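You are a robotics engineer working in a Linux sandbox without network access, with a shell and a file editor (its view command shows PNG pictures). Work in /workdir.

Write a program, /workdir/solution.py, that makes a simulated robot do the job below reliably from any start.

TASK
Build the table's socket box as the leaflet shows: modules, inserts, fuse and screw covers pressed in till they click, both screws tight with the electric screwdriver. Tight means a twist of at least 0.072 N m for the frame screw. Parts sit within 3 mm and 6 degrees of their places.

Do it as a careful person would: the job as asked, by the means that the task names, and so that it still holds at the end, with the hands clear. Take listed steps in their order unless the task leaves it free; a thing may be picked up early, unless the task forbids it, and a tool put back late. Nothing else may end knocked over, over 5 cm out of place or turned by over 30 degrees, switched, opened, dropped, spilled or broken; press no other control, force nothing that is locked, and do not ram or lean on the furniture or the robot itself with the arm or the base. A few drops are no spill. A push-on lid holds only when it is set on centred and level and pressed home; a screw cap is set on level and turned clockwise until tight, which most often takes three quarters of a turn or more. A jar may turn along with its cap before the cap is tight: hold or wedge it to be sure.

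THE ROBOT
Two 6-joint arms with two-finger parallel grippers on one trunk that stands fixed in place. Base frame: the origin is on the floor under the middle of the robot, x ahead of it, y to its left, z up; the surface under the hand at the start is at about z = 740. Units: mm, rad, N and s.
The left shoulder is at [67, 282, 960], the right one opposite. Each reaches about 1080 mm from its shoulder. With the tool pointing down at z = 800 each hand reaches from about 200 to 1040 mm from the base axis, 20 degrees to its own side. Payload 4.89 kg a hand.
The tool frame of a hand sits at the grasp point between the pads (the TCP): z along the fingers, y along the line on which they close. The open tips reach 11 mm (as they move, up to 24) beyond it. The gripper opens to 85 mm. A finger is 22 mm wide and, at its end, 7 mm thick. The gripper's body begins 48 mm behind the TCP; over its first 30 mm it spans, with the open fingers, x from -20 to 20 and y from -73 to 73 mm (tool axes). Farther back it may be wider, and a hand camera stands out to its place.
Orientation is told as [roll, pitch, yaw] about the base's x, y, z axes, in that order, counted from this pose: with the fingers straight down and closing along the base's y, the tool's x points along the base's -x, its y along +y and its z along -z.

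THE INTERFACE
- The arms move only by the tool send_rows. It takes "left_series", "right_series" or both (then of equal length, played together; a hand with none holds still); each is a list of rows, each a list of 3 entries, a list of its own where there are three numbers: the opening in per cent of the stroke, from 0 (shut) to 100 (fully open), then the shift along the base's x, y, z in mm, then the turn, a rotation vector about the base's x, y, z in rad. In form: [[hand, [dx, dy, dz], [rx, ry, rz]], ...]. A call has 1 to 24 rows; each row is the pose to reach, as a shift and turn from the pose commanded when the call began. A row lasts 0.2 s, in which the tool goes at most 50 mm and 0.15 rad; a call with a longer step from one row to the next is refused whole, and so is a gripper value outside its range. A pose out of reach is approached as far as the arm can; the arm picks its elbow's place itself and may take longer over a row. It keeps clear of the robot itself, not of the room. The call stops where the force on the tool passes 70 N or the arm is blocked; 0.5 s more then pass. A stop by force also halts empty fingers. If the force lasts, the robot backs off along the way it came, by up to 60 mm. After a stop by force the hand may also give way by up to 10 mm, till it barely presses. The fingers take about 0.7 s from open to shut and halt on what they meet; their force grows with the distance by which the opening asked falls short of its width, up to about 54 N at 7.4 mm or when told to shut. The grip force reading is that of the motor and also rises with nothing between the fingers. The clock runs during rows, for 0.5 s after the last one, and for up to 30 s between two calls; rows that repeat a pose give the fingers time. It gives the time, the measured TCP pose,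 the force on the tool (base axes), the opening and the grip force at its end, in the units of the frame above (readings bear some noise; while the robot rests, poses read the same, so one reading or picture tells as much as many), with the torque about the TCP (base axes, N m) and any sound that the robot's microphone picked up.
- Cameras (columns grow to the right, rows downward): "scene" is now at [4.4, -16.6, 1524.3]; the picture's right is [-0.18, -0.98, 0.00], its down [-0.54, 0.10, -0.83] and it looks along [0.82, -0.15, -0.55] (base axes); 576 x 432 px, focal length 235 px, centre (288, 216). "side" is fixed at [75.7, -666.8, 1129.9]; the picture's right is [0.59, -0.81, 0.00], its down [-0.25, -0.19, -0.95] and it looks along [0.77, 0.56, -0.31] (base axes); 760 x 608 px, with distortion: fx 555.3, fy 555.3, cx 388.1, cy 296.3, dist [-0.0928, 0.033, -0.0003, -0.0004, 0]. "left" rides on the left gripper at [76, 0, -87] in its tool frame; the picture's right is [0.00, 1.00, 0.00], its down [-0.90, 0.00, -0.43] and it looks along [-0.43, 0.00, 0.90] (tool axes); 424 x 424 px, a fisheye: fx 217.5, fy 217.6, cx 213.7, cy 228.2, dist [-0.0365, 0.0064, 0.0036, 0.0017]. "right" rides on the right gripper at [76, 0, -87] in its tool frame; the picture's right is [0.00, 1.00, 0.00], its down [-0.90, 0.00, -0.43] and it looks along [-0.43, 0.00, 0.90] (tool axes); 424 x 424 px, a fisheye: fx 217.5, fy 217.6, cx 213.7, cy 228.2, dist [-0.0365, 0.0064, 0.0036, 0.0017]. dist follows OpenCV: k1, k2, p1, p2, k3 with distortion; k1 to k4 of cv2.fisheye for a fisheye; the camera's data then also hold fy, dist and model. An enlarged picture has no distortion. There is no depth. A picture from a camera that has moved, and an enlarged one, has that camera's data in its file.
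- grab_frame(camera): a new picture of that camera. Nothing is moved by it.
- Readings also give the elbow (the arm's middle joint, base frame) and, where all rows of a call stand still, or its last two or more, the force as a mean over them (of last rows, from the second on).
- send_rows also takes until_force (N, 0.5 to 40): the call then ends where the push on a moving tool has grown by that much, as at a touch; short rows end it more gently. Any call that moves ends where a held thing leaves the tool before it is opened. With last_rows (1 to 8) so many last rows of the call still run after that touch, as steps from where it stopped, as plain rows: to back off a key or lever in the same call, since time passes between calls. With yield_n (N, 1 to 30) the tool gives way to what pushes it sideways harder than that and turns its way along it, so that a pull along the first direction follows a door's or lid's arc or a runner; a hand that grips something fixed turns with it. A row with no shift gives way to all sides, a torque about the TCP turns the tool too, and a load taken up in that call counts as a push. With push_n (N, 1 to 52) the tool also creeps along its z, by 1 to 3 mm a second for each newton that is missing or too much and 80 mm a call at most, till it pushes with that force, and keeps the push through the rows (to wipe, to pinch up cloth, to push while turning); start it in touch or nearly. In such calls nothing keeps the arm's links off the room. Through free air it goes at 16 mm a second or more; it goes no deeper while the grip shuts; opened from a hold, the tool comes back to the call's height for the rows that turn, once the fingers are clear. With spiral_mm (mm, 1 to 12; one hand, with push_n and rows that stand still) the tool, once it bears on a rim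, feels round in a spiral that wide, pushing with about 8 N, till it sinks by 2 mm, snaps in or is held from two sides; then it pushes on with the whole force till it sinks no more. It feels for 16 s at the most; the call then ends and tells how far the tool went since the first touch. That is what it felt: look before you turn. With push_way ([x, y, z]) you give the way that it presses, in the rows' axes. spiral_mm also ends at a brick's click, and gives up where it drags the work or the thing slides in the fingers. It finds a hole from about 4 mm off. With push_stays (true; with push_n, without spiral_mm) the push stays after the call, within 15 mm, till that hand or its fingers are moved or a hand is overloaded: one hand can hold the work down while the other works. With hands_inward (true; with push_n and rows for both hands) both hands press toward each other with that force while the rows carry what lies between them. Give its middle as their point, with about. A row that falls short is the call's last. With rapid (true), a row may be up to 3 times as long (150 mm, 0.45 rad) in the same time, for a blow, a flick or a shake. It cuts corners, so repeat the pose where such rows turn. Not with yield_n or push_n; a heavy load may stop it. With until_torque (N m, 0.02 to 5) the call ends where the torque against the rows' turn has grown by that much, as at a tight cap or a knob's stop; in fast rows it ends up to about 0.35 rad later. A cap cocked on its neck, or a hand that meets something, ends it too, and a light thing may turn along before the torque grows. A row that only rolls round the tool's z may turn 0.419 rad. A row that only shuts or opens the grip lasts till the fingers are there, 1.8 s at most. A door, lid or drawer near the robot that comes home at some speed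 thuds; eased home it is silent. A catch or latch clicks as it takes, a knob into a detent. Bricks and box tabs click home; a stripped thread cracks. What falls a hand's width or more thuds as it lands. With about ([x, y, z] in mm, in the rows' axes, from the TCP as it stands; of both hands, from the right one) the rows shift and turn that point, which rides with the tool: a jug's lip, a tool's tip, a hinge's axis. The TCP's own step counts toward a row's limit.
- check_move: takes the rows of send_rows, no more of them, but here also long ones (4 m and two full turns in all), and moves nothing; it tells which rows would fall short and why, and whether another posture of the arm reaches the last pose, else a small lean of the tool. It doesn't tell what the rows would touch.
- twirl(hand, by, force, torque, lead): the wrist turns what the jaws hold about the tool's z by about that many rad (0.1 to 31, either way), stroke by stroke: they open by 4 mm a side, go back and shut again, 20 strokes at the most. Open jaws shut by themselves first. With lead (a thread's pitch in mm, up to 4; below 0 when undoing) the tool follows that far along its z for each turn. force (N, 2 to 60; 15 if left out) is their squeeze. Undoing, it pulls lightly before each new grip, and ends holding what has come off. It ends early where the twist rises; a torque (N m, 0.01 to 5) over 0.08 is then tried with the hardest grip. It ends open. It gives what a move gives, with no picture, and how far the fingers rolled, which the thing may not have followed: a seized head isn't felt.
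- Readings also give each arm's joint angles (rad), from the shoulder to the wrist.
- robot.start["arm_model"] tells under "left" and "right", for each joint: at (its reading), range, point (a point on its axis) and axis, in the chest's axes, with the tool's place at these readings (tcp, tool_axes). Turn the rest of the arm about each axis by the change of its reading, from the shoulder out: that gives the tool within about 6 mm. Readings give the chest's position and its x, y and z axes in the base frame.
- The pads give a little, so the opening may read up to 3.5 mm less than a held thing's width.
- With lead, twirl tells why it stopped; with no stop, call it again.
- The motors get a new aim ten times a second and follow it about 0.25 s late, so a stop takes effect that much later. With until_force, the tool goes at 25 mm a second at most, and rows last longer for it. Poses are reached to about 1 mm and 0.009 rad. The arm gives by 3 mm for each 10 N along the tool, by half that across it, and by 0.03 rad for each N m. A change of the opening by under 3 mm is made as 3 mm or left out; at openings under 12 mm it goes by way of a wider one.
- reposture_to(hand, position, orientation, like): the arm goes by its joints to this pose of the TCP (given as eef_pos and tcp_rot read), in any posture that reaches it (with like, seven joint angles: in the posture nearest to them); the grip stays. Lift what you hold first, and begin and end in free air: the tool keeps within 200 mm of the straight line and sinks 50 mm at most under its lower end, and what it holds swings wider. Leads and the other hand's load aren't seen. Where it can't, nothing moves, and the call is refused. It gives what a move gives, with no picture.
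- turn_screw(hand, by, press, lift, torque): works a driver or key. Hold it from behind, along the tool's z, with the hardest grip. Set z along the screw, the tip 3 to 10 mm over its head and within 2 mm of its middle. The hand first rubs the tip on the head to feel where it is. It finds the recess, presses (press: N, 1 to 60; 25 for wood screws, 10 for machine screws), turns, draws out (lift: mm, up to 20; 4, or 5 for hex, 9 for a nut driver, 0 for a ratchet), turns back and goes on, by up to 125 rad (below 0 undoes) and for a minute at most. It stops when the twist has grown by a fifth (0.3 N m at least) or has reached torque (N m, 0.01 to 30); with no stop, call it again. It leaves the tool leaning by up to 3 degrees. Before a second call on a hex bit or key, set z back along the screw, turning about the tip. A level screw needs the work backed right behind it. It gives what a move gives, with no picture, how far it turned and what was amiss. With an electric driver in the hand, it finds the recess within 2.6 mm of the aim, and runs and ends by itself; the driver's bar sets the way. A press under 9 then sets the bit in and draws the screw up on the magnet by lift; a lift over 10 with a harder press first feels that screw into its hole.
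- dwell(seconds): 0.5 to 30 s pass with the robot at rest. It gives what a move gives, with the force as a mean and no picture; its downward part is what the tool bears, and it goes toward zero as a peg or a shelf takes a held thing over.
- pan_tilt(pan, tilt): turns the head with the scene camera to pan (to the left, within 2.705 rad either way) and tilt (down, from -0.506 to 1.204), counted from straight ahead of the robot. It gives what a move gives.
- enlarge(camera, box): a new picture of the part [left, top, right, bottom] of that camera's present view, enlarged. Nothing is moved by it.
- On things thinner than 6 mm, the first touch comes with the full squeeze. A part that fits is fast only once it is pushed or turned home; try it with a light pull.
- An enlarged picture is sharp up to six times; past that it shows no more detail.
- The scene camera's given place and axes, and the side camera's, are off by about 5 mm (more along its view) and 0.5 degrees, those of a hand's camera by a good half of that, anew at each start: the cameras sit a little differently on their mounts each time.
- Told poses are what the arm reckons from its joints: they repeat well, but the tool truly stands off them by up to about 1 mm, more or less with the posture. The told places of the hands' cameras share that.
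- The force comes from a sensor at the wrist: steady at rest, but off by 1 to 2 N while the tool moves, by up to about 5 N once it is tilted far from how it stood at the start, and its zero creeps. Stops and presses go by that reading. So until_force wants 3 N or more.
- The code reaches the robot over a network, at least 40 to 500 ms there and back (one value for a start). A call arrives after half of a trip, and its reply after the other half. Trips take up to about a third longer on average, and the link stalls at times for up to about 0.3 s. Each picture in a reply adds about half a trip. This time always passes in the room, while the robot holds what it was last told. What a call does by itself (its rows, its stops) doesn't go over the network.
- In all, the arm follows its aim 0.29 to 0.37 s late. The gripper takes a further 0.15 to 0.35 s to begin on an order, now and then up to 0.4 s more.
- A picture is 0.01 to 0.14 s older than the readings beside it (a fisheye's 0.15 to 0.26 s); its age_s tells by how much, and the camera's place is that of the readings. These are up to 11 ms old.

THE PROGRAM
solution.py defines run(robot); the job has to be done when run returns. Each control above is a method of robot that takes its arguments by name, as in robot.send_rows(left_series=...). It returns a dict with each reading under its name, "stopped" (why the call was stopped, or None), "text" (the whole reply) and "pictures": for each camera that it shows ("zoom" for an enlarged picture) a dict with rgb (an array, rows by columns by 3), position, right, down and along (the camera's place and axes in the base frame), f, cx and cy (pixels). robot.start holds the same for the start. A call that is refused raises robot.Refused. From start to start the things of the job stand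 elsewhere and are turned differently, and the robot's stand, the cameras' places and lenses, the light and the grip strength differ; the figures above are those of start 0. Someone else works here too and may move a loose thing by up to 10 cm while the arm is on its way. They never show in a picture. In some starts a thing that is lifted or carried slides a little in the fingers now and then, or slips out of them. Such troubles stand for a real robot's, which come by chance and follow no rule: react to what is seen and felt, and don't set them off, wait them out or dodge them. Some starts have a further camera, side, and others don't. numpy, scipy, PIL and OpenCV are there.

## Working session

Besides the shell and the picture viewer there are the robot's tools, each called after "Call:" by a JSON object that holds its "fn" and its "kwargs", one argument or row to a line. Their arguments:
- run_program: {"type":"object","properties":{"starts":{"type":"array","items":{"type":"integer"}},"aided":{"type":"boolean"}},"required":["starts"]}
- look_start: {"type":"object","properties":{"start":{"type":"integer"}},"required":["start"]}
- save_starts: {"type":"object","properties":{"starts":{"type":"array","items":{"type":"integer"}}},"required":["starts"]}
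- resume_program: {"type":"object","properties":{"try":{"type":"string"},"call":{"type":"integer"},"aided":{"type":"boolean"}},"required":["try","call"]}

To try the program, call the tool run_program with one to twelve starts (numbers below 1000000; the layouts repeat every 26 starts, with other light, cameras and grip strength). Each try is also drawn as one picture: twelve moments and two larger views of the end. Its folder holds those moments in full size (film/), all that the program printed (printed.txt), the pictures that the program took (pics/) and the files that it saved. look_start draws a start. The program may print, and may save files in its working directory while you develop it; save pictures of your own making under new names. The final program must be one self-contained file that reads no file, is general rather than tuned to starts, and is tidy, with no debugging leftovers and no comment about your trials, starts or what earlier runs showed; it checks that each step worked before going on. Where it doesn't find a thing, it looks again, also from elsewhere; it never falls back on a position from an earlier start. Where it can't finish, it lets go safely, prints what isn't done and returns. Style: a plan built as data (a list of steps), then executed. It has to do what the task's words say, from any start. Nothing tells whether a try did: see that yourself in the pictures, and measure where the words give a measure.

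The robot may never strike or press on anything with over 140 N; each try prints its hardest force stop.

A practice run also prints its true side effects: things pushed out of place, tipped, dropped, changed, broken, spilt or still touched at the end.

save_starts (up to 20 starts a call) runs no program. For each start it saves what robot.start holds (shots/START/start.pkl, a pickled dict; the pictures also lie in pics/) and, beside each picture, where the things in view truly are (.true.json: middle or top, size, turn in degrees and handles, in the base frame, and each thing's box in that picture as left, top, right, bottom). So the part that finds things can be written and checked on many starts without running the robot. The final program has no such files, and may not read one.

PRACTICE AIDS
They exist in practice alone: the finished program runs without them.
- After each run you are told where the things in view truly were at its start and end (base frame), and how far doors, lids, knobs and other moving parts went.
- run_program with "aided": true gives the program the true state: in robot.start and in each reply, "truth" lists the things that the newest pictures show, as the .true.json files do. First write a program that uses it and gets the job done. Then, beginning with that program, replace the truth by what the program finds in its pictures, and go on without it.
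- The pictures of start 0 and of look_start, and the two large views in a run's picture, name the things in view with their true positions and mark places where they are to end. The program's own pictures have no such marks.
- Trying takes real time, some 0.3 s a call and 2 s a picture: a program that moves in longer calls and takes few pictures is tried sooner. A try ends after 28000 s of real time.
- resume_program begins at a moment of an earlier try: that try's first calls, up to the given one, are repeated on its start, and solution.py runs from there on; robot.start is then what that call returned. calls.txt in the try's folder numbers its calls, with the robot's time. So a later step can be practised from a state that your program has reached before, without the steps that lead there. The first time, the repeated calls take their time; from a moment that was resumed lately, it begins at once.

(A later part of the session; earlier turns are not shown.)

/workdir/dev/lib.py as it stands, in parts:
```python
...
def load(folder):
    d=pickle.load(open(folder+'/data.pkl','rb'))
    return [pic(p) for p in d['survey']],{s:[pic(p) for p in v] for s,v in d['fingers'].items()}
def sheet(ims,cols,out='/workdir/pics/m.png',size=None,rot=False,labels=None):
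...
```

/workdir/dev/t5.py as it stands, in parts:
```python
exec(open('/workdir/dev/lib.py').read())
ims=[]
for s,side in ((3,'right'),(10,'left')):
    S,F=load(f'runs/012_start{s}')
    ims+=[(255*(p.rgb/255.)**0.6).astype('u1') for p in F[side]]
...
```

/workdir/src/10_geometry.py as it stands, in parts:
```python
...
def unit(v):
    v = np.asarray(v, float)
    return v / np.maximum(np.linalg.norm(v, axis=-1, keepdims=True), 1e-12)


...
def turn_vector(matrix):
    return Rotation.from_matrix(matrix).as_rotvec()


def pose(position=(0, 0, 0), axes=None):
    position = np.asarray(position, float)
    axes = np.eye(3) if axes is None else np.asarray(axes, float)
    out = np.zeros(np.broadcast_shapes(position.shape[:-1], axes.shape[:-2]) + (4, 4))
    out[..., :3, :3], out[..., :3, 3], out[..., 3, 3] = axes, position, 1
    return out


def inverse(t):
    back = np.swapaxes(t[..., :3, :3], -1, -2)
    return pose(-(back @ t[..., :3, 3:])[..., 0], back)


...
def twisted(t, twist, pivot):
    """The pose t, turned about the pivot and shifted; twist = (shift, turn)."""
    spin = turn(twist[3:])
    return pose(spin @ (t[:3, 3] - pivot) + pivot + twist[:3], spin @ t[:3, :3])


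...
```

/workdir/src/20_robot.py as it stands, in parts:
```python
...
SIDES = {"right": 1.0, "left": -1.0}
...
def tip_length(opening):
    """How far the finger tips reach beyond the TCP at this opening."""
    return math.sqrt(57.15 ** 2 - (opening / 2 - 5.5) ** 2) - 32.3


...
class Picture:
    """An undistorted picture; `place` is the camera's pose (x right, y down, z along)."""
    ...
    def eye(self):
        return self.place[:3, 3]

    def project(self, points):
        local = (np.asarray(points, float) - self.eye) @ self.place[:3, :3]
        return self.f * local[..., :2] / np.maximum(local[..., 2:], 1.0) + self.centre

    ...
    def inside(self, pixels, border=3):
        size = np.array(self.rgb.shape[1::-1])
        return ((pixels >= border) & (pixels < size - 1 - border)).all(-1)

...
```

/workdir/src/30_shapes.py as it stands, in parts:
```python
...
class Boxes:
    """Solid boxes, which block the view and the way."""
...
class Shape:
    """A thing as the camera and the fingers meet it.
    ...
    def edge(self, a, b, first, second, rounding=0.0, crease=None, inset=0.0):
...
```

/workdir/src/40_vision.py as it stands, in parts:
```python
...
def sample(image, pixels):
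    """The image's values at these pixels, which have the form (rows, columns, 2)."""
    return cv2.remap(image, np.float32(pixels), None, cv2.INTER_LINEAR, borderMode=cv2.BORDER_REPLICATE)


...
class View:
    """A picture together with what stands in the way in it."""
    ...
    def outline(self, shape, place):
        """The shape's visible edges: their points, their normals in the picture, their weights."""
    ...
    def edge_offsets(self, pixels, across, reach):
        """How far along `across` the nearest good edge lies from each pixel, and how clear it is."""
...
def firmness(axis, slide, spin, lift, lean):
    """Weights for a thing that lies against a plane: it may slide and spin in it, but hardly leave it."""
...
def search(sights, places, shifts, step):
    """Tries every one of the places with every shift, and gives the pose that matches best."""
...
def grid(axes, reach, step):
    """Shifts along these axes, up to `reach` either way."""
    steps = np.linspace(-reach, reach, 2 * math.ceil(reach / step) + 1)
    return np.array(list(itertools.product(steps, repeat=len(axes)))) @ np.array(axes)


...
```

View /workdir/pics/m.png

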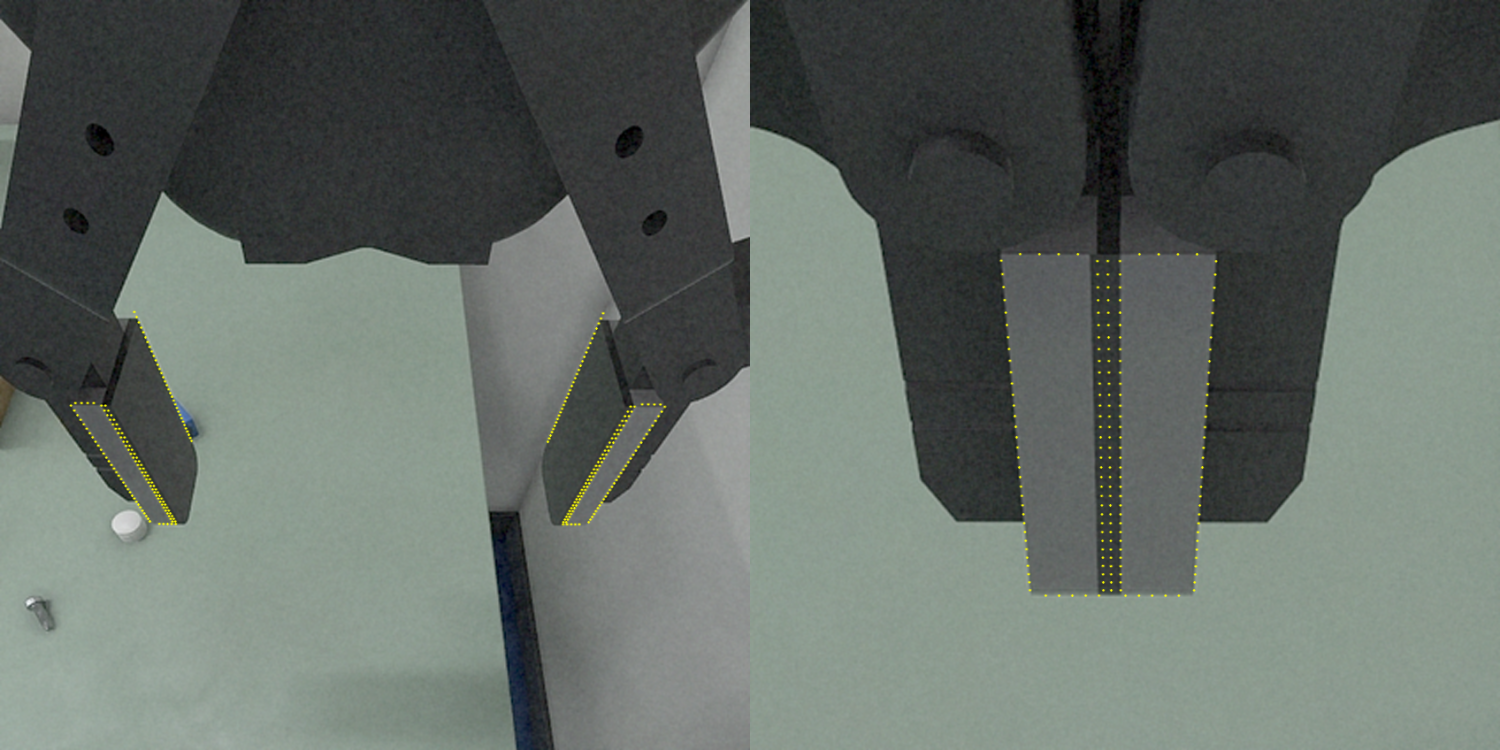

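```bash
cd /workdir; cat > dev/t6.py <<'E'
exec(open('/workdir/dev/lib.py').read())
starts=[0,1,2,3,4,8,10,14,17]
D=[(s,side,load(f'runs/012_start{s}')[1][side]) for s in starts for side in SIDES]
def fshape(k,P,opening):
    # P: strip, outer, rounding, root, half_open, half_shut, dz_shut, lean_open, lean_shut, half_mid, dz_mid
    shape=Shape(1.0); w=(85,30,0)[k]; tip=tip_length(w)+(0,P[10],P[6])[k]
    half=(42.5+P[4],opening/2+P[9],P[5])[k]; lean=(P[7],P[7],P[8])[k]*0.01
    for sign in (-1,1):
        def at(x,y,z): return (x,sign*(half+y+lean*(z-tip+18)),z)
        root,end=tip-P[3],tip
        if k<2: shape.edge(at(-11,0,root),at(-11,0,end-7),-X,-sign*Y)
        for y in P[:2]: shape.edge(at(11,y,root),at(11,y,end-7),X,X)
        shape.edge(at(11,P[0],root),at(11,P[1],root),X,X,inset=0.5)
        shape.edge(at(11,0.5,end),at(11,P[1],end),X,Z,P[2],inset=0.5,crease=0)
    shape.spacing=None
    return shape
def views_of(pics):
    views=[]
    for p in pics:
        q=Picture(p.rgb,inverse(pics[0].tool)@pics[0].place,p.f,p.centre,pose(),p.opening)
        v=View(q); v.blockers=Boxes(); views.append(v)
    return views
USE=(0,1,2)
def sights_of(views,P): return [(v,fshape(k,P,v.picture.opening)) for k,v in enumerate(views) if k in USE]
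prior=firmness(Z,3,0.005,3,0.005)
V=[views_of(p) for _,_,p in D]
P=np.array([1.3,6.2,5.2,37.3,0,-0.6,0,0,0,0,0])
G=[search(sights_of(v,P),[pose()],grid([X,Y,Z],7,0.7),0.7) for v in V]
for it,reach in enumerate((6,5,4,3,3,2,2)):
    obs=[]
    for i,v in enumerate(V):
        S=sights_of(v,P); G[i],sup=fit(S,G[i],prior,(reach,),expected=pose())
        o=[]
        for view,sh in S:
            pts,ac,w=view.outline(sh,G[i]); px=view.picture.project(pts); off,cl=view.edge_offsets(px,ac,reach)
            o.append((px+ac*off[:,None],ac,cl*w/(1+(off/reach*1.5)**2)**2))
        obs.append(o)
    def res(Q,i,tw):
        g=twisted(G[i],tw,np.zeros(3)); out=[]
        for (view,sh),(tg,ac,w) in zip(sights_of(V[i],Q),obs[i]):
            pts,_,_=view.outline(sh,g)
            if len(pts)!=len(tg): return None
            out.append(((view.picture.project(pts)-tg)*ac).sum(1)*np.sqrt(w)/0.5*0.4)
        return np.concatenate(out+[g[:3,3]/2.5,turn_vector(g[:3,:3])/0.004])
    A=np.eye(len(P))*0.01;b=np.zeros(len(P));tot=[]
    for i in range(len(V)):
        r0=res(P,i,np.zeros(6)); cols=[res(P+1e-4*e,i,np.zeros(6)) for e in np.eye(len(P))]+[res(P,i,1e-6*e) for e in np.eye(6)]
        if any(c is None for c in cols): continue
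        J=np.stack([(c-r0) for c in cols],1); Jp,Jt=J[:,:len(P)]/1e-4,J[:,len(P):]/1e-6
        Pr=np.eye(len(r0))-Jt@np.linalg.pinv(Jt); A+=Jp.T@Pr@Jp; b-=Jp.T@Pr@r0; tot.append(np.mean(r0[:-6]**2)**.5/0.8)
    P=P+np.linalg.solve(A,b); print(P,np.mean(tot).round(3),len(tot))
for USE in ((0,1,2),(0,),(0,2)):
    print(USE)
    H=[fit(sights_of(v,P),g,prior,(3,2,2),expected=pose())[0] for v,g in zip(V,G)]
    T=np.array([[*h[:3,3],*turn_vector(h[:3,:3])*1000] for h in H])
    if USE==(0,1,2): T0=T; print(T); print(T.mean(0),T.std(0))
    else: print((T-T0).mean(0),(T-T0).std(0))
pickle.dump({(s,side):g for (s,side,_),g in zip(D,G)},open('dev/fing.pkl','wb'))
E
time python3 dev/t6.py
```

```text
[ 1.61  6.6   4.19 37.12  0.41 -0.91 -0.04 -0.02  0.03  0.17  0.07] 0.714 18
[ 1.62  6.64  3.9  36.97  0.46 -0.94 -0.04 -0.03  0.05  0.18  0.08] 0.459 18
[ 1.62  6.66  3.85 36.94  0.47 -0.96 -0.04 -0.03  0.07  0.19  0.08] 0.395 18
[ 1.61  6.66  3.87 36.95  0.46 -0.97 -0.04 -0.04  0.05  0.19  0.08] 0.314 18
[ 1.6   6.67  3.87 36.95  0.46 -0.97 -0.04 -0.04  0.05  0.19  0.08] 0.293 18
[ 1.59  6.66  4.   37.01  0.44 -0.98 -0.05 -0.05  0.03  0.18  0.07] 0.227 18
[ 1.59  6.66  4.03 37.03  0.44 -0.98 -0.05 -0.05  0.02  0.18  0.07] 0.222 18
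(0, 1, 2)
[[-2.65  2.19  6.11  0.93  1.26 -4.54]
 [ 1.23  0.02 -3.49 -3.53  0.42  2.7 ]
 [ 1.38 -0.13 -0.43  3.51 -4.61 -5.48]
 [-1.02 -1.81 -1.29 -2.7  -0.03  3.1 ]
 [-0.87 -2.85  2.72  2.28 -2.93 -5.46]
 [ 0.45  0.33 -1.19 -2.96  0.1   0.87]
 [-1.35  0.95  0.79 -1.62 -1.62  1.47]
 [-2.34 -2.59 -0.9   4.04 -1.   -0.87]
 [-1.13 -0.04 -1.75 -2.63 -1.96 -0.97]
 [-3.44  3.65 -2.74 -1.28  2.06 -0.12]
 [ 1.16 -0.4  -3.36 -1.97 -0.35  1.06]
 [-4.65  0.37 -1.74 -1.97 -4.24 -2.17]
 [-1.8  -2.05  1.94 -3.95  1.94 -3.09]
 [-2.86  3.02  3.54 -1.08  3.72 -6.65]
 [ 0.92  0.88 -6.72  4.72 -0.38  0.25]
 [-0.33  0.44  1.16 -2.05  2.98 -4.45]
 [-2.15 -1.6   1.79  3.65  1.66 -2.08]
 [ 0.8   2.78  0.15  0.17 -4.86 -0.8 ]]
[-1.04  0.17 -0.3  -0.36 -0.44 -1.51] [1.73 1.85 2.89 2.75 2.48 2.84]
(0,)
[-0.02  0.03 -0.   -0.19 -0.74  0.59] [0.09 0.02 0.1  0.61 1.29 0.68]
(0, 2)
[-0.    0.    0.02 -0.14  0.4  -0.2 ] [0.09 0.   0.09 0.14 1.24 0.19]
real	0m24.471s
user	0m34.332s
sys	0m0.889s
```

Call:
{"fn": "run_program", "kwargs": {
  "starts": [0,1,3,6,9,10,14,15,16,17],
  "aided": true
}}

```text
start 0: the program ran to its end; ended at 60 s after 44 calls; force stops 0; side effects: none; picture: runs/013_start0/film.png
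truly, at the start (base frame, mm): socket box housing middle [987.0, -77.0, 760.0], turned -95.0 degrees; power inlet middle [835.0, -59.0, 753.0], turned -32.0 degrees; cable grommet middle [756.0, -573.0, 753.0], turned 95.0 degrees; trim frame middle [739.0, -15.0, 745.0], turned 94.0 degrees; switch module middle [884.0, 390.0, 763.0], turned 163.0 degrees; mains module middle [977.0, 240.0, 762.0], turned -78.0 degrees; mains module middle [743.0, 226.0, 762.0], turned 15.0 degrees; charger module middle [861.0, 144.0, 762.0], turned -120.0 degrees; grey jack carrier middle [883.0, 301.0, 762.0], turned 140.0 degrees; beige jack carrier middle [831.0, 57.0, 762.0], turned -72.0 degrees; blue network insert middle [721.0, -269.0, 747.0], turned 81.0 degrees; yellow network insert middle [763.0, -361.0, 747.0], turned 108.0 degrees; purple video insert middle [852.0, -436.0, 747.0], turned -57.0 degrees; green audio insert middle [732.0, -472.0, 747.0], turned -11.0 degrees; fuse carrier middle [738.0, -308.0, 746.0], turned -164.0 degrees; frame screw middle [933.0, -551.0, 743.0], turned 106.0 degrees
truly, at the end (base frame, mm): socket box housing middle [987.0, -77.0, 760.0], turned -95.0 degrees; power inlet middle [835.0, -59.0, 753.0], turned -32.0 degrees; cable grommet middle [756.0, -573.0, 753.0], turned 95.0 degrees; trim frame middle [739.0, -15.0, 745.0], turned 94.0 degrees; switch module middle [884.0, 390.0, 763.0], turned 163.0 degrees; mains module middle [977.0, 240.0, 762.0], turned -78.0 degrees; mains module middle [743.0, 226.0, 762.0], turned 15.0 degrees; charger module middle [861.0, 144.0, 762.0], turned -120.0 degrees; grey jack carrier middle [883.0, 301.0, 762.0], turned 140.0 degrees; beige jack carrier middle [831.0, 57.0, 762.0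], turned -72.0 degrees; blue network insert middle [721.0, -269.0, 747.0], turned 81.0 degrees; yellow network insert middle [763.0, -361.0, 747.0], turned 108.0 degrees; purple video insert middle [852.0, -436.0, 747.0], turned -57.0 degrees; green audio insert middle [732.0, -472.0, 747.0], turned -11.0 degrees; fuse carrier middle [738.0, -308.0, 746.0], turned -164.0 degrees; frame screw middle [933.0, -551.0, 743.0], turned 106.0 degrees

start 1: the program ran to its end; ended at 60 s after 44 calls; force stops 0; side effects: none; picture: runs/013_start1/film.png
truly, at the start (base frame, mm): socket box housing middle [838.0, 114.0, 760.0], turned -73.0 degrees; power inlet middle [759.0, -202.0, 753.0], turned 50.0 degrees; cable grommet middle [769.0, -131.0, 753.0], turned 24.0 degrees; trim frame middle [709.0, 85.0, 745.0], turned -90.0 degrees; switch module middle [763.0, 510.0, 763.0], turned 108.0 degrees; mains module middle [659.0, 315.0, 762.0], turned 109.0 degrees; mains module middle [671.0, 445.0, 762.0], turned -25.0 degrees; charger module middle [996.0, 367.0, 762.0], turned -53.0 degrees; grey jack carrier middle [862.0, 379.0, 762.0], turned -30.0 degrees; beige jack carrier middle [767.0, 409.0, 762.0], turned 137.0 degrees; blue network insert middle [973.0, 6.0, 747.0], turned 124.0 degrees; yellow network insert middle [749.0, -269.0, 747.0], turned -126.0 degrees; purple video insert middle [723.0, -143.0, 747.0], turned -74.0 degrees; green audio insert middle [647.0, 62.0, 747.0], turned 107.0 degrees; fuse carrier middle [806.0, -379.0, 746.0], turned 56.0 degrees; frame screw middle [849.0, -93.0, 744.0], turned -140.0 degrees
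truly, at the end (base frame, mm): socket box housing middle [838.0, 114.0, 760.0], turned -73.0 degrees; power inlet middle [759.0, -202.0, 753.0], turned 50.0 degrees; cable grommet middle [769.0, -131.0, 753.0], turned 24.0 degrees; trim frame middle [709.0, 85.0, 745.0], turned -90.0 degrees; switch module middle [763.0, 510.0, 763.0], turned 108.0 degrees; mains module middle [659.0, 315.0, 762.0], turned 109.0 degrees; mains module middle [671.0, 445.0, 762.0], turned -25.0 degrees; charger module middle [996.0, 367.0, 762.0], turned -53.0 degrees; grey jack carrier middle [862.0, 379.0, 762.0], turned -30.0 degrees; beige jack carrier middle [767.0, 409.0, 762.0], turned 137.0 degrees; blue network insert middle [973.0, 6.0, 747.0], turned 124.0 degrees; yellow network insert middle [749.0, -269.0, 747.0], turned -126.0 degrees; purple video insert middle [723.0, -143.0, 747.0], turned -74.0 degrees; green audio insert middle [647.0, 62.0, 747.0], turned 107.0 degrees; fuse carrier middle [806.0, -379.0, 746.0], turned 56.0 degrees; frame screw middle [849.0, -93.0, 744.0], turned -140.0 degrees

start 3: the program ran to its end; ended at 66 s after 44 calls; force stops 0; side effects: none; picture: runs/013_start3/film.png
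truly, at the start (base frame, mm): socket box housing middle [865.0, 67.0, 760.0], turned 86.0 degrees; power inlet middle [690.0, -316.0, 753.0], turned 99.0 degrees; cable grommet middle [985.0, 26.0, 753.0], turned 126.0 degrees; trim frame middle [715.0, 81.0, 745.0], turned -88.0 degrees; switch module middle [811.0, 404.0, 763.0], turned -111.0 degrees; mains module middle [670.0, 369.0, 762.0], turned 57.0 degrees; mains module middle [774.0, 576.0, 762.0], turned 11.0 degrees; charger module middle [826.0, 322.0, 762.0], turned 136.0 degrees; grey jack carrier middle [953.0, 323.0, 762.0], turned 33.0 degrees; beige jack carrier middle [1043.0, 446.0, 762.0], turned -47.0 degrees; blue network insert middle [929.0, -354.0, 747.0], turned 39.0 degrees; yellow network insert middle [933.0, -297.0, 747.0], turned 155.0 degrees; purple video insert middle [732.0, -137.0, 747.0], turned 151.0 degrees; green audio insert middle [787.0, -41.0, 747.0], turned 177.0 degrees; fuse carrier middle [652.0, -88.0, 746.0], turned -141.0 degrees; frame screw middle [957.0, -16.0, 744.0], turned -31.0 degrees
truly, at the end (base frame, mm): socket box housing middle [865.0, 67.0, 760.0], turned 86.0 degrees; power inlet middle [690.0, -316.0, 753.0], turned 99.0 degrees; cable grommet middle [985.0, 26.0, 753.0], turned 126.0 degrees; trim frame middle [715.0, 81.0, 745.0], turned -88.0 degrees; switch module middle [811.0, 404.0, 763.0], turned -111.0 degrees; mains module middle [670.0, 369.0, 762.0], turned 57.0 degrees; mains module middle [774.0, 576.0, 762.0], turned 11.0 degrees; charger module middle [826.0, 322.0, 762.0], turned 136.0 degrees; grey jack carrier middle [953.0, 323.0, 762.0], turned 33.0 degrees; beige jack carrier middle [1043.0, 446.0, 762.0], turned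 -47.0 degrees; blue network insert middle [929.0, -354.0, 747.0], turned 39.0 degrees; yellow network insert middle [933.0, -297.0, 747.0], turned 155.0 degrees; purple video insert middle [732.0, -137.0, 747.0], turned 151.0 degrees; green audio insert middle [787.0, -41.0, 747.0], turned 177.0 degrees; fuse carrier middle [652.0, -88.0, 746.0], turned -141.0 degrees; frame screw middle [957.0, -16.0, 744.0], turned -31.0 degrees

start 6: the program ran to its end; ended at 59 s after 44 calls; force stops 0; side effects: none; picture: runs/013_start6/film.png
truly, at the start (base frame, mm): socket box housing middle [796.0, 59.0, 760.0], turned -94.0 degrees; power inlet middle [922.0, -59.0, 753.0], turned 177.0 degrees; cable grommet middle [709.0, -197.0, 753.0], turned -30.0 degrees; trim frame middle [710.0, 50.0, 745.0], turned -90.0 degrees; switch module middle [854.0, 348.0, 763.0], turned -163.0 degrees; mains module middle [669.0, 453.0, 762.0], turned 22.0 degrees; mains module middle [919.0, 504.0, 762.0], turned -17.0 degrees; charger module middle [888.0, 236.0, 762.0], turned 167.0 degrees; grey jack carrier middle [756.0, 309.0, 762.0], turned 27.0 degrees; beige jack carrier middle [751.0, 417.0, 762.0], turned -163.0 degrees; blue network insert middle [657.0, -360.0, 747.0], turned 164.0 degrees; yellow network insert middle [653.0, 29.0, 747.0], turned 171.0 degrees; purple video insert middle [746.0, -362.0, 747.0], turned 128.0 degrees; green audio insert middle [909.0, -5.0, 747.0], turned -148.0 degrees; fuse carrier middle [729.0, -267.0, 746.0], turned 6.0 degrees; frame screw middle [655.0, -110.0, 744.0], turned -58.0 degrees
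truly, at the end (base frame, mm): socket box housing middle [796.0, 59.0, 760.0], turned -94.0 degrees; power inlet middle [922.0, -59.0, 753.0], turned 177.0 degrees; cable grommet middle [709.0, -197.0, 753.0], turned -30.0 degrees; trim frame middle [710.0, 50.0, 745.0], turned -90.0 degrees; switch module middle [854.0, 348.0, 763.0], turned -163.0 degrees; mains module middle [669.0, 453.0, 762.0], turned 22.0 degrees; mains module middle [919.0, 504.0, 762.0], turned -17.0 degrees; charger module middle [888.0, 236.0, 762.0], turned 167.0 degrees; grey jack carrier middle [756.0, 309.0, 762.0], turned 27.0 degrees; beige jack carrier middle [751.0, 417.0, 762.0], turned -163.0 degrees; blue network insert middle [657.0, -360.0, 747.0], turned 164.0 degrees; yellow network insert middle [653.0, 29.0, 747.0], turned 171.0 degrees; purple video insert middle [746.0, -362.0, 747.0], turned 128.0 degrees; green audio insert middle [909.0, -5.0, 747.0], turned -148.0 degrees; fuse carrier middle [729.0, -267.0, 746.0], turned 6.0 degrees; frame screw middle [655.0, -110.0, 744.0], turned -58.0 degrees

start 9: the program ran to its end; ended at 61 s after 44 calls; force stops 0; side effects: none; picture: runs/013_start9/film.png
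truly, at the start (base frame, mm): socket box housing middle [830.0, 100.0, 760.0], turned -90.0 degrees; power inlet middle [900.0, -25.0, 753.0], turned 106.0 degrees; cable grommet middle [683.0, -248.0, 753.0], turned -3.0 degrees; trim frame middle [710.0, 100.0, 745.0], turned -90.0 degrees; switch module middle [766.0, 374.0, 763.0], turned 75.0 degrees; mains module middle [945.0, 163.0, 762.0], turned 178.0 degrees; mains module middle [1033.0, 467.0, 762.0], turned 101.0 degrees; charger module middle [931.0, 34.0, 762.0], turned 171.0 degrees; grey jack carrier middle [672.0, 426.0, 762.0], turned 96.0 degrees; beige jack carrier middle [665.0, 342.0, 762.0], turned -14.0 degrees; blue network insert middle [691.0, -322.0, 747.0], turned -101.0 degrees; yellow network insert middle [754.0, -224.0, 747.0], turned -178.0 degrees; purple video insert middle [680.0, -127.0, 747.0], turned 170.0 degrees; green audio insert middle [875.0, -320.0, 747.0], turned 24.0 degrees; fuse carrier middle [643.0, -174.0, 746.0], turned -149.0 degrees; frame screw middle [624.0, -226.0, 743.0], turned 157.0 degrees
truly, at the end (base frame, mm): socket box housing middle [830.0, 100.0, 760.0], turned -90.0 degrees; power inlet middle [900.0, -25.0, 753.0], turned 106.0 degrees; cable grommet middle [683.0, -248.0, 753.0], turned -3.0 degrees; trim frame middle [710.0, 100.0, 745.0], turned -90.0 degrees; switch module middle [766.0, 374.0, 763.0], turned 75.0 degrees; mains module middle [945.0, 163.0, 762.0], turned 178.0 degrees; mains module middle [1033.0, 467.0, 762.0], turned 101.0 degrees; charger module middle [931.0, 34.0, 762.0], turned 171.0 degrees; grey jack carrier middle [672.0, 426.0, 762.0], turned 96.0 degrees; beige jack carrier middle [665.0, 342.0,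 762.0], turned -14.0 degrees; blue network insert middle [691.0, -322.0, 747.0], turned -101.0 degrees; yellow network insert middle [754.0, -224.0, 747.0], turned -178.0 degrees; purple video insert middle [680.0, -127.0, 747.0], turned 170.0 degrees; green audio insert middle [875.0, -320.0, 747.0], turned 24.0 degrees; fuse carrier middle [643.0, -174.0, 746.0], turned -149.0 degrees; frame screw middle [624.0, -226.0, 743.0], turned 157.0 degrees

start 10: the program ran to its end; ended at 61 s after 44 calls; force stops 0; side effects: none; picture: runs/013_start10/film.png
truly, at the start (base frame, mm): socket box housing middle [868.0, -61.0, 760.0], turned -107.0 degrees; power inlet middle [677.0, -366.0, 753.0], turned 74.0 degrees; cable grommet middle [765.0, -387.0, 753.0], turned -14.0 degrees; trim frame middle [710.0, -50.0, 745.0], turned -90.0 degrees; switch module middle [676.0, 417.0, 763.0], turned 154.0 degrees; mains module middle [797.0, 247.0, 762.0], turned 100.0 degrees; mains module middle [840.0, 403.0, 762.0], turned -117.0 degrees; charger module middle [876.0, 285.0, 762.0], turned 56.0 degrees; grey jack carrier middle [678.0, 284.0, 762.0], turned 29.0 degrees; beige jack carrier middle [823.0, 168.0, 762.0], turned -112.0 degrees; blue network insert middle [756.0, -457.0, 747.0], turned 135.0 degrees; yellow network insert middle [764.0, -91.0, 747.0], turned 80.0 degrees; purple video insert middle [688.0, -295.0, 747.0], turned -53.0 degrees; green audio insert middle [681.0, -463.0, 747.0], turned 9.0 degrees; fuse carrier middle [862.0, -438.0, 746.0], turned 128.0 degrees; frame screw middle [722.0, -353.0, 744.0], turned 41.0 degrees
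truly, at the end (base frame, mm): socket box housing middle [868.0, -61.0, 760.0], turned -107.0 degrees; power inlet middle [677.0, -366.0, 753.0], turned 74.0 degrees; cable grommet middle [765.0, -387.0, 753.0], turned -14.0 degrees; trim frame middle [710.0, -50.0, 745.0], turned -90.0 degrees; switch module middle [676.0, 417.0, 763.0], turned 154.0 degrees; mains module middle [797.0, 247.0, 762.0], turned 100.0 degrees; mains module middle [840.0, 403.0, 762.0], turned -117.0 degrees; charger module middle [876.0, 285.0, 762.0], turned 56.0 degrees; grey jack carrier middle [678.0, 284.0, 762.0], turned 29.0 degrees; beige jack carrier middle [823.0, 168.0, 762.0], turned -112.0 degrees; blue network insert middle [756.0, -457.0, 747.0], turned 135.0 degrees; yellow network insert middle [764.0, -91.0, 747.0], turned 80.0 degrees; purple video insert middle [688.0, -295.0, 747.0], turned -53.0 degrees; green audio insert middle [681.0, -463.0, 747.0], turned 9.0 degrees; fuse carrier middle [862.0, -438.0, 746.0], turned 128.0 degrees; frame screw middle [722.0, -353.0, 744.0], turned 41.0 degrees

start 14: the program ran to its end; ended at 58 s after 44 calls; force stops 0; side effects: none; picture: runs/013_start14/film.png
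truly, at the start (base frame, mm): socket box housing middle [815.0, -22.0, 760.0], turned 91.0 degrees; power inlet middle [648.0, -281.0, 753.0], turned -176.0 degrees; cable grommet middle [643.0, -394.0, 753.0], turned 153.0 degrees; trim frame middle [731.0, -16.0, 745.0], turned -89.0 degrees; switch module middle [939.0, 121.0, 763.0], turned 86.0 degrees; mains module middle [782.0, 239.0, 762.0], turned 102.0 degrees; mains module middle [878.0, 367.0, 762.0], turned 45.0 degrees; charger module middle [712.0, 442.0, 762.0], turned -115.0 degrees; grey jack carrier middle [853.0, 267.0, 762.0], turned 21.0 degrees; beige jack carrier middle [765.0, 366.0, 762.0], turned -110.0 degrees; blue network insert middle [901.0, -424.0, 747.0], turned 54.0 degrees; yellow network insert middle [879.0, 52.0, 747.0], turned -144.0 degrees; purple video insert middle [948.0, -77.0, 747.0], turned -130.0 degrees; green audio insert middle [880.0, -102.0, 747.0], turned -132.0 degrees; fuse carrier middle [651.0, -158.0, 746.0], turned 29.0 degrees; frame screw middle [642.0, -117.0, 743.0], turned -145.0 degrees
truly, at the end (base frame, mm): socket box housing middle [815.0, -22.0, 760.0], turned 91.0 degrees; power inlet middle [648.0, -281.0, 753.0], turned -176.0 degrees; cable grommet middle [643.0, -394.0, 753.0], turned 153.0 degrees; trim frame middle [731.0, -16.0, 745.0], turned -89.0 degrees; switch module middle [939.0, 121.0, 763.0], turned 86.0 degrees; mains module middle [782.0, 239.0, 762.0], turned 102.0 degrees; mains module middle [878.0, 367.0, 762.0], turned 45.0 degrees; charger module middle [712.0, 442.0, 762.0], turned -115.0 degrees; grey jack carrier middle [853.0, 267.0, 762.0], turned 21.0 degrees; beige jack carrier middle [765.0, 366.0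, 762.0], turned -110.0 degrees; blue network insert middle [901.0, -424.0, 747.0], turned 54.0 degrees; yellow network insert middle [879.0, 52.0, 747.0], turned -144.0 degrees; purple video insert middle [948.0, -77.0, 747.0], turned -130.0 degrees; green audio insert middle [880.0, -102.0, 747.0], turned -132.0 degrees; fuse carrier middle [651.0, -158.0, 746.0], turned 29.0 degrees; frame screw middle [642.0, -117.0, 743.0], turned -145.0 degrees

start 15: the program ran to its end; ended at 64 s after 44 calls; force stops 0; side effects: none; picture: runs/013_start15/film.png
truly, at the start (base frame, mm): socket box housing middle [812.0, 65.0, 760.0], turned 91.0 degrees; power inlet middle [645.0, 38.0, 753.0], turned 109.0 degrees; cable grommet middle [728.0, -328.0, 753.0], turned 150.0 degrees; trim frame middle [731.0, 39.0, 745.0], turned -91.0 degrees; switch module middle [946.0, 483.0, 763.0], turned 102.0 degrees; mains module middle [920.0, 213.0, 762.0], turned -165.0 degrees; mains module middle [921.0, 356.0, 762.0], turned 6.0 degrees; charger module middle [842.0, 387.0, 762.0], turned -12.0 degrees; grey jack carrier middle [731.0, 455.0, 762.0], turned 103.0 degrees; beige jack carrier middle [747.0, 304.0, 762.0], turned 5.0 degrees; blue network insert middle [685.0, -188.0, 747.0], turned 44.0 degrees; yellow network insert middle [931.0, 2.0, 747.0], turned 18.0 degrees; purple video insert middle [902.0, -55.0, 747.0], turned 54.0 degrees; green audio insert middle [732.0, -235.0, 747.0], turned 158.0 degrees; fuse carrier middle [877.0, -379.0, 746.0], turned -52.0 degrees; frame screw middle [867.0, -462.0, 743.0], turned -119.0 degrees
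truly, at the end (base frame, mm): socket box housing middle [812.0, 65.0, 760.0], turned 91.0 degrees; power inlet middle [645.0, 38.0, 753.0], turned 109.0 degrees; cable grommet middle [728.0, -328.0, 753.0], turned 150.0 degrees; trim frame middle [731.0, 39.0, 745.0], turned -91.0 degrees; switch module middle [946.0, 483.0, 763.0], turned 102.0 degrees; mains module middle [920.0, 213.0, 762.0], turned -165.0 degrees; mains module middle [921.0, 356.0, 762.0], turned 6.0 degrees; charger module middle [842.0, 387.0, 762.0], turned -12.0 degrees; grey jack carrier middle [731.0, 455.0, 762.0], turned 103.0 degrees; beige jack carrier middle [747.0, 304.0, 762.0], turned 5.0 degrees; blue network insert middle [685.0, -188.0, 747.0], turned 44.0 degrees; yellow network insert middle [931.0, 2.0, 747.0], turned 18.0 degrees; purple video insert middle [902.0, -55.0, 747.0], turned 54.0 degrees; green audio insert middle [732.0, -235.0, 747.0], turned 158.0 degrees; fuse carrier middle [877.0, -379.0, 746.0], turned -52.0 degrees; frame screw middle [867.0, -462.0, 743.0], turned -119.0 degrees

start 16: the program ran to its end; ended at 65 s after 44 calls; force stops 0; side effects: none; picture: runs/013_start16/film.png
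truly, at the start (base frame, mm): socket box housing middle [843.0, -102.0, 760.0], turned -86.0 degrees; power inlet middle [763.0, -486.0, 753.0], turned -158.0 degrees; cable grommet middle [942.0, -210.0, 753.0], turned 34.0 degrees; trim frame middle [716.0, -77.0, 745.0], turned -90.0 degrees; switch module middle [756.0, 157.0, 763.0], turned 3.0 degrees; mains module middle [945.0, 123.0, 762.0], turned -150.0 degrees; mains module middle [1000.0, -73.0, 762.0], turned 65.0 degrees; charger module middle [682.0, 280.0, 762.0], turned -159.0 degrees; grey jack carrier middle [770.0, 313.0, 762.0], turned -140.0 degrees; beige jack carrier middle [845.0, 156.0, 762.0], turned -143.0 degrees; blue network insert middle [653.0, -171.0, 747.0], turned 46.0 degrees; yellow network insert middle [832.0, -562.0, 747.0], turned 144.0 degrees; purple video insert middle [700.0, -288.0, 747.0], turned 148.0 degrees; green audio insert middle [767.0, -389.0, 747.0], turned -81.0 degrees; fuse carrier middle [697.0, -532.0, 746.0], turned 153.0 degrees; frame screw middle [696.0, -452.0, 744.0], turned 159.0 degrees
truly, at the end (base frame, mm): socket box housing middle [843.0, -102.0, 760.0], turned -86.0 degrees; power inlet middle [763.0, -486.0, 753.0], turned -158.0 degrees; cable grommet middle [942.0, -210.0, 753.0], turned 34.0 degrees; trim frame middle [716.0, -77.0, 745.0], turned -90.0 degrees; switch module middle [756.0, 157.0, 763.0], turned 3.0 degrees; mains module middle [945.0, 123.0, 762.0], turned -150.0 degrees; mains module middle [1000.0, -73.0, 762.0], turned 65.0 degrees; charger module middle [682.0, 280.0, 762.0], turned -159.0 degrees; grey jack carrier middle [770.0, 313.0, 762.0], turned -140.0 degrees; beige jack carrier middle [845.0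, 156.0, 762.0], turned -143.0 degrees; blue network insert middle [653.0, -171.0, 747.0], turned 46.0 degrees; yellow network insert middle [832.0, -562.0, 747.0], turned 144.0 degrees; purple video insert middle [700.0, -288.0, 747.0], turned 148.0 degrees; green audio insert middle [767.0, -389.0, 747.0], turned -81.0 degrees; fuse carrier middle [697.0, -532.0, 746.0], turned 153.0 degrees; frame screw middle [696.0, -452.0, 744.0], turned 159.0 degrees

start 17: the program ran to its end; ended at 68 s after 44 calls; force stops 0; side effects: none; picture: runs/013_start17/film.png
truly, at the start (base frame, mm): socket box housing middle [830.0, 100.0, 760.0], turned -90.0 degrees; power inlet middle [697.0, -154.0, 753.0], turned -53.0 degrees; cable grommet middle [970.0, 19.0, 753.0], turned 56.0 degrees; trim frame middle [712.0, 193.0, 745.0], turned -104.0 degrees; switch module middle [787.0, 443.0, 763.0], turned 17.0 degrees; mains module middle [949.0, 516.0, 762.0], turned -19.0 degrees; mains module middle [678.0, 517.0, 762.0], turned -98.0 degrees; charger module middle [963.0, 143.0, 762.0], turned -160.0 degrees; grey jack carrier middle [917.0, 367.0, 762.0], turned -40.0 degrees; beige jack carrier middle [939.0, 282.0, 762.0], turned -114.0 degrees; blue network insert middle [757.0, -318.0, 747.0], turned 149.0 degrees; yellow network insert middle [969.0, -296.0, 747.0], turned 165.0 degrees; purple video insert middle [716.0, -56.0, 747.0], turned -87.0 degrees; green audio insert middle [724.0, -270.0, 747.0], turned 54.0 degrees; fuse carrier middle [632.0, -259.0, 746.0], turned 81.0 degrees; frame screw middle [998.0, 58.0, 743.0], turned -46.0 degrees
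truly, at the end (base frame, mm): socket box housing middle [830.0, 100.0, 760.0], turned -90.0 degrees; power inlet middle [697.0, -154.0, 753.0], turned -53.0 degrees; cable grommet middle [970.0, 19.0, 753.0], turned 56.0 degrees; trim frame middle [712.0, 193.0, 745.0], turned -104.0 degrees; switch module middle [787.0, 443.0, 763.0], turned 17.0 degrees; mains module middle [949.0, 516.0, 762.0], turned -19.0 degrees; mains module middle [678.0, 517.0, 762.0], turned -98.0 degrees; charger module middle [963.0, 143.0, 762.0], turned -160.0 degrees; grey jack carrier middle [917.0, 367.0, 762.0], turned -40.0 degrees; beige jack carrier middle [939.0, 282.0, 762.0], turned -114.0 degrees; blue network insert middle [757.0, -318.0, 747.0], turned 149.0 degrees; yellow network insert middle [969.0, -296.0, 747.0], turned 165.0 degrees; purple video insert middle [716.0, -56.0, 747.0], turned -87.0 degrees; green audio insert middle [724.0, -270.0, 747.0], turned 54.0 degrees; fuse carrier middle [632.0, -259.0, 746.0], turned 81.0 degrees; frame screw middle [998.0, 58.0, 743.0], turned -46.0 degrees
```

```bash
cd /workdir; cat > dev/t7.py <<'E'
exec(open('/workdir/dev/lib.py').read())
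starts=[0,1,3,6,9,10,14,15,16,17]
ims=[]
for s in starts:
    S,F=load(f'runs/013_start{s}')
    xs=np.arange(1180,540,-1.5);ys=np.arange(720,-720,-1.5)
    P=np.stack([*np.meshgrid(xs,ys,indexing='ij'),np.full((len(xs),len(ys)),750.)],-1)
    acc=np.zeros(P.shape);best=np.full(P.shape[:2],-1.)
    cols=[]
    for p in S:
        px=p.project(P); ok=p.inside(px)
        q=unit(p.eye-P)[...,2]*ok
        im=sample(p.rgb,px); m=(q>best)&ok; acc[m]=im[m]; best[m]=q[m]
        cols.append(np.median(p.rgb.reshape(-1,3),0))
    cols=np.array(cols); 
    print(s,cols[:,1].astype(int),np.median(np.log(cols[:6]/cols[:6,1:2]),0)[::2],np.median(np.log(cols[6:]/cols[6:,1:2]),0)[::2])
    ims.append(acc.astype('u1'))
sheet(ims[:8],2,labels=starts)
E
python3 dev/t7.py
```

```text
0 [ 88  59  56 123 135 127  47  73  58 137 142 124] [-0.15 -0.09] [-0.16  0.02]
1 [ 91  96  94 100 107 110 110  90  85 121 119 127] [-0.22 -0.16] [-0.11 -0.19]
3 [106  98  97 104 112 111 152 135 120 141 154 154] [-0.16 -0.13] [-0.2  -0.09]
6 [107 118 105 133 138 126 120 111  99 148 128 146] [-0.07 -0.2 ] [-0.08 -0.18]
9 [132 135 120 142 140 128 153 123 112 148 139 158] [-0.14 -0.19] [-0.07 -0.22]
10 [ 94  94  82 106 103 110  42  99  90  91  97 106] [-0.13 -0.14] [-0.14 -0.13]
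14 [101  91  80 112 106 105  99 108 100 117 106 117] [-0.07 -0.21] [-0.14 -0.17]
15 [136 156 143 139 173 167 133 134 111 130 136 151] [-0.13 -0.14] [-0.14 -0.15]
16 [106  99  98 126 112 113  52 148 101 125 134 139] [-0.1  -0.23] [-0.08 -0.22]
17 [ 97 110  94 103 100 102 113 104  87 113 118 121] [-0.1  -0.21] [-0.09 -0.21]
```

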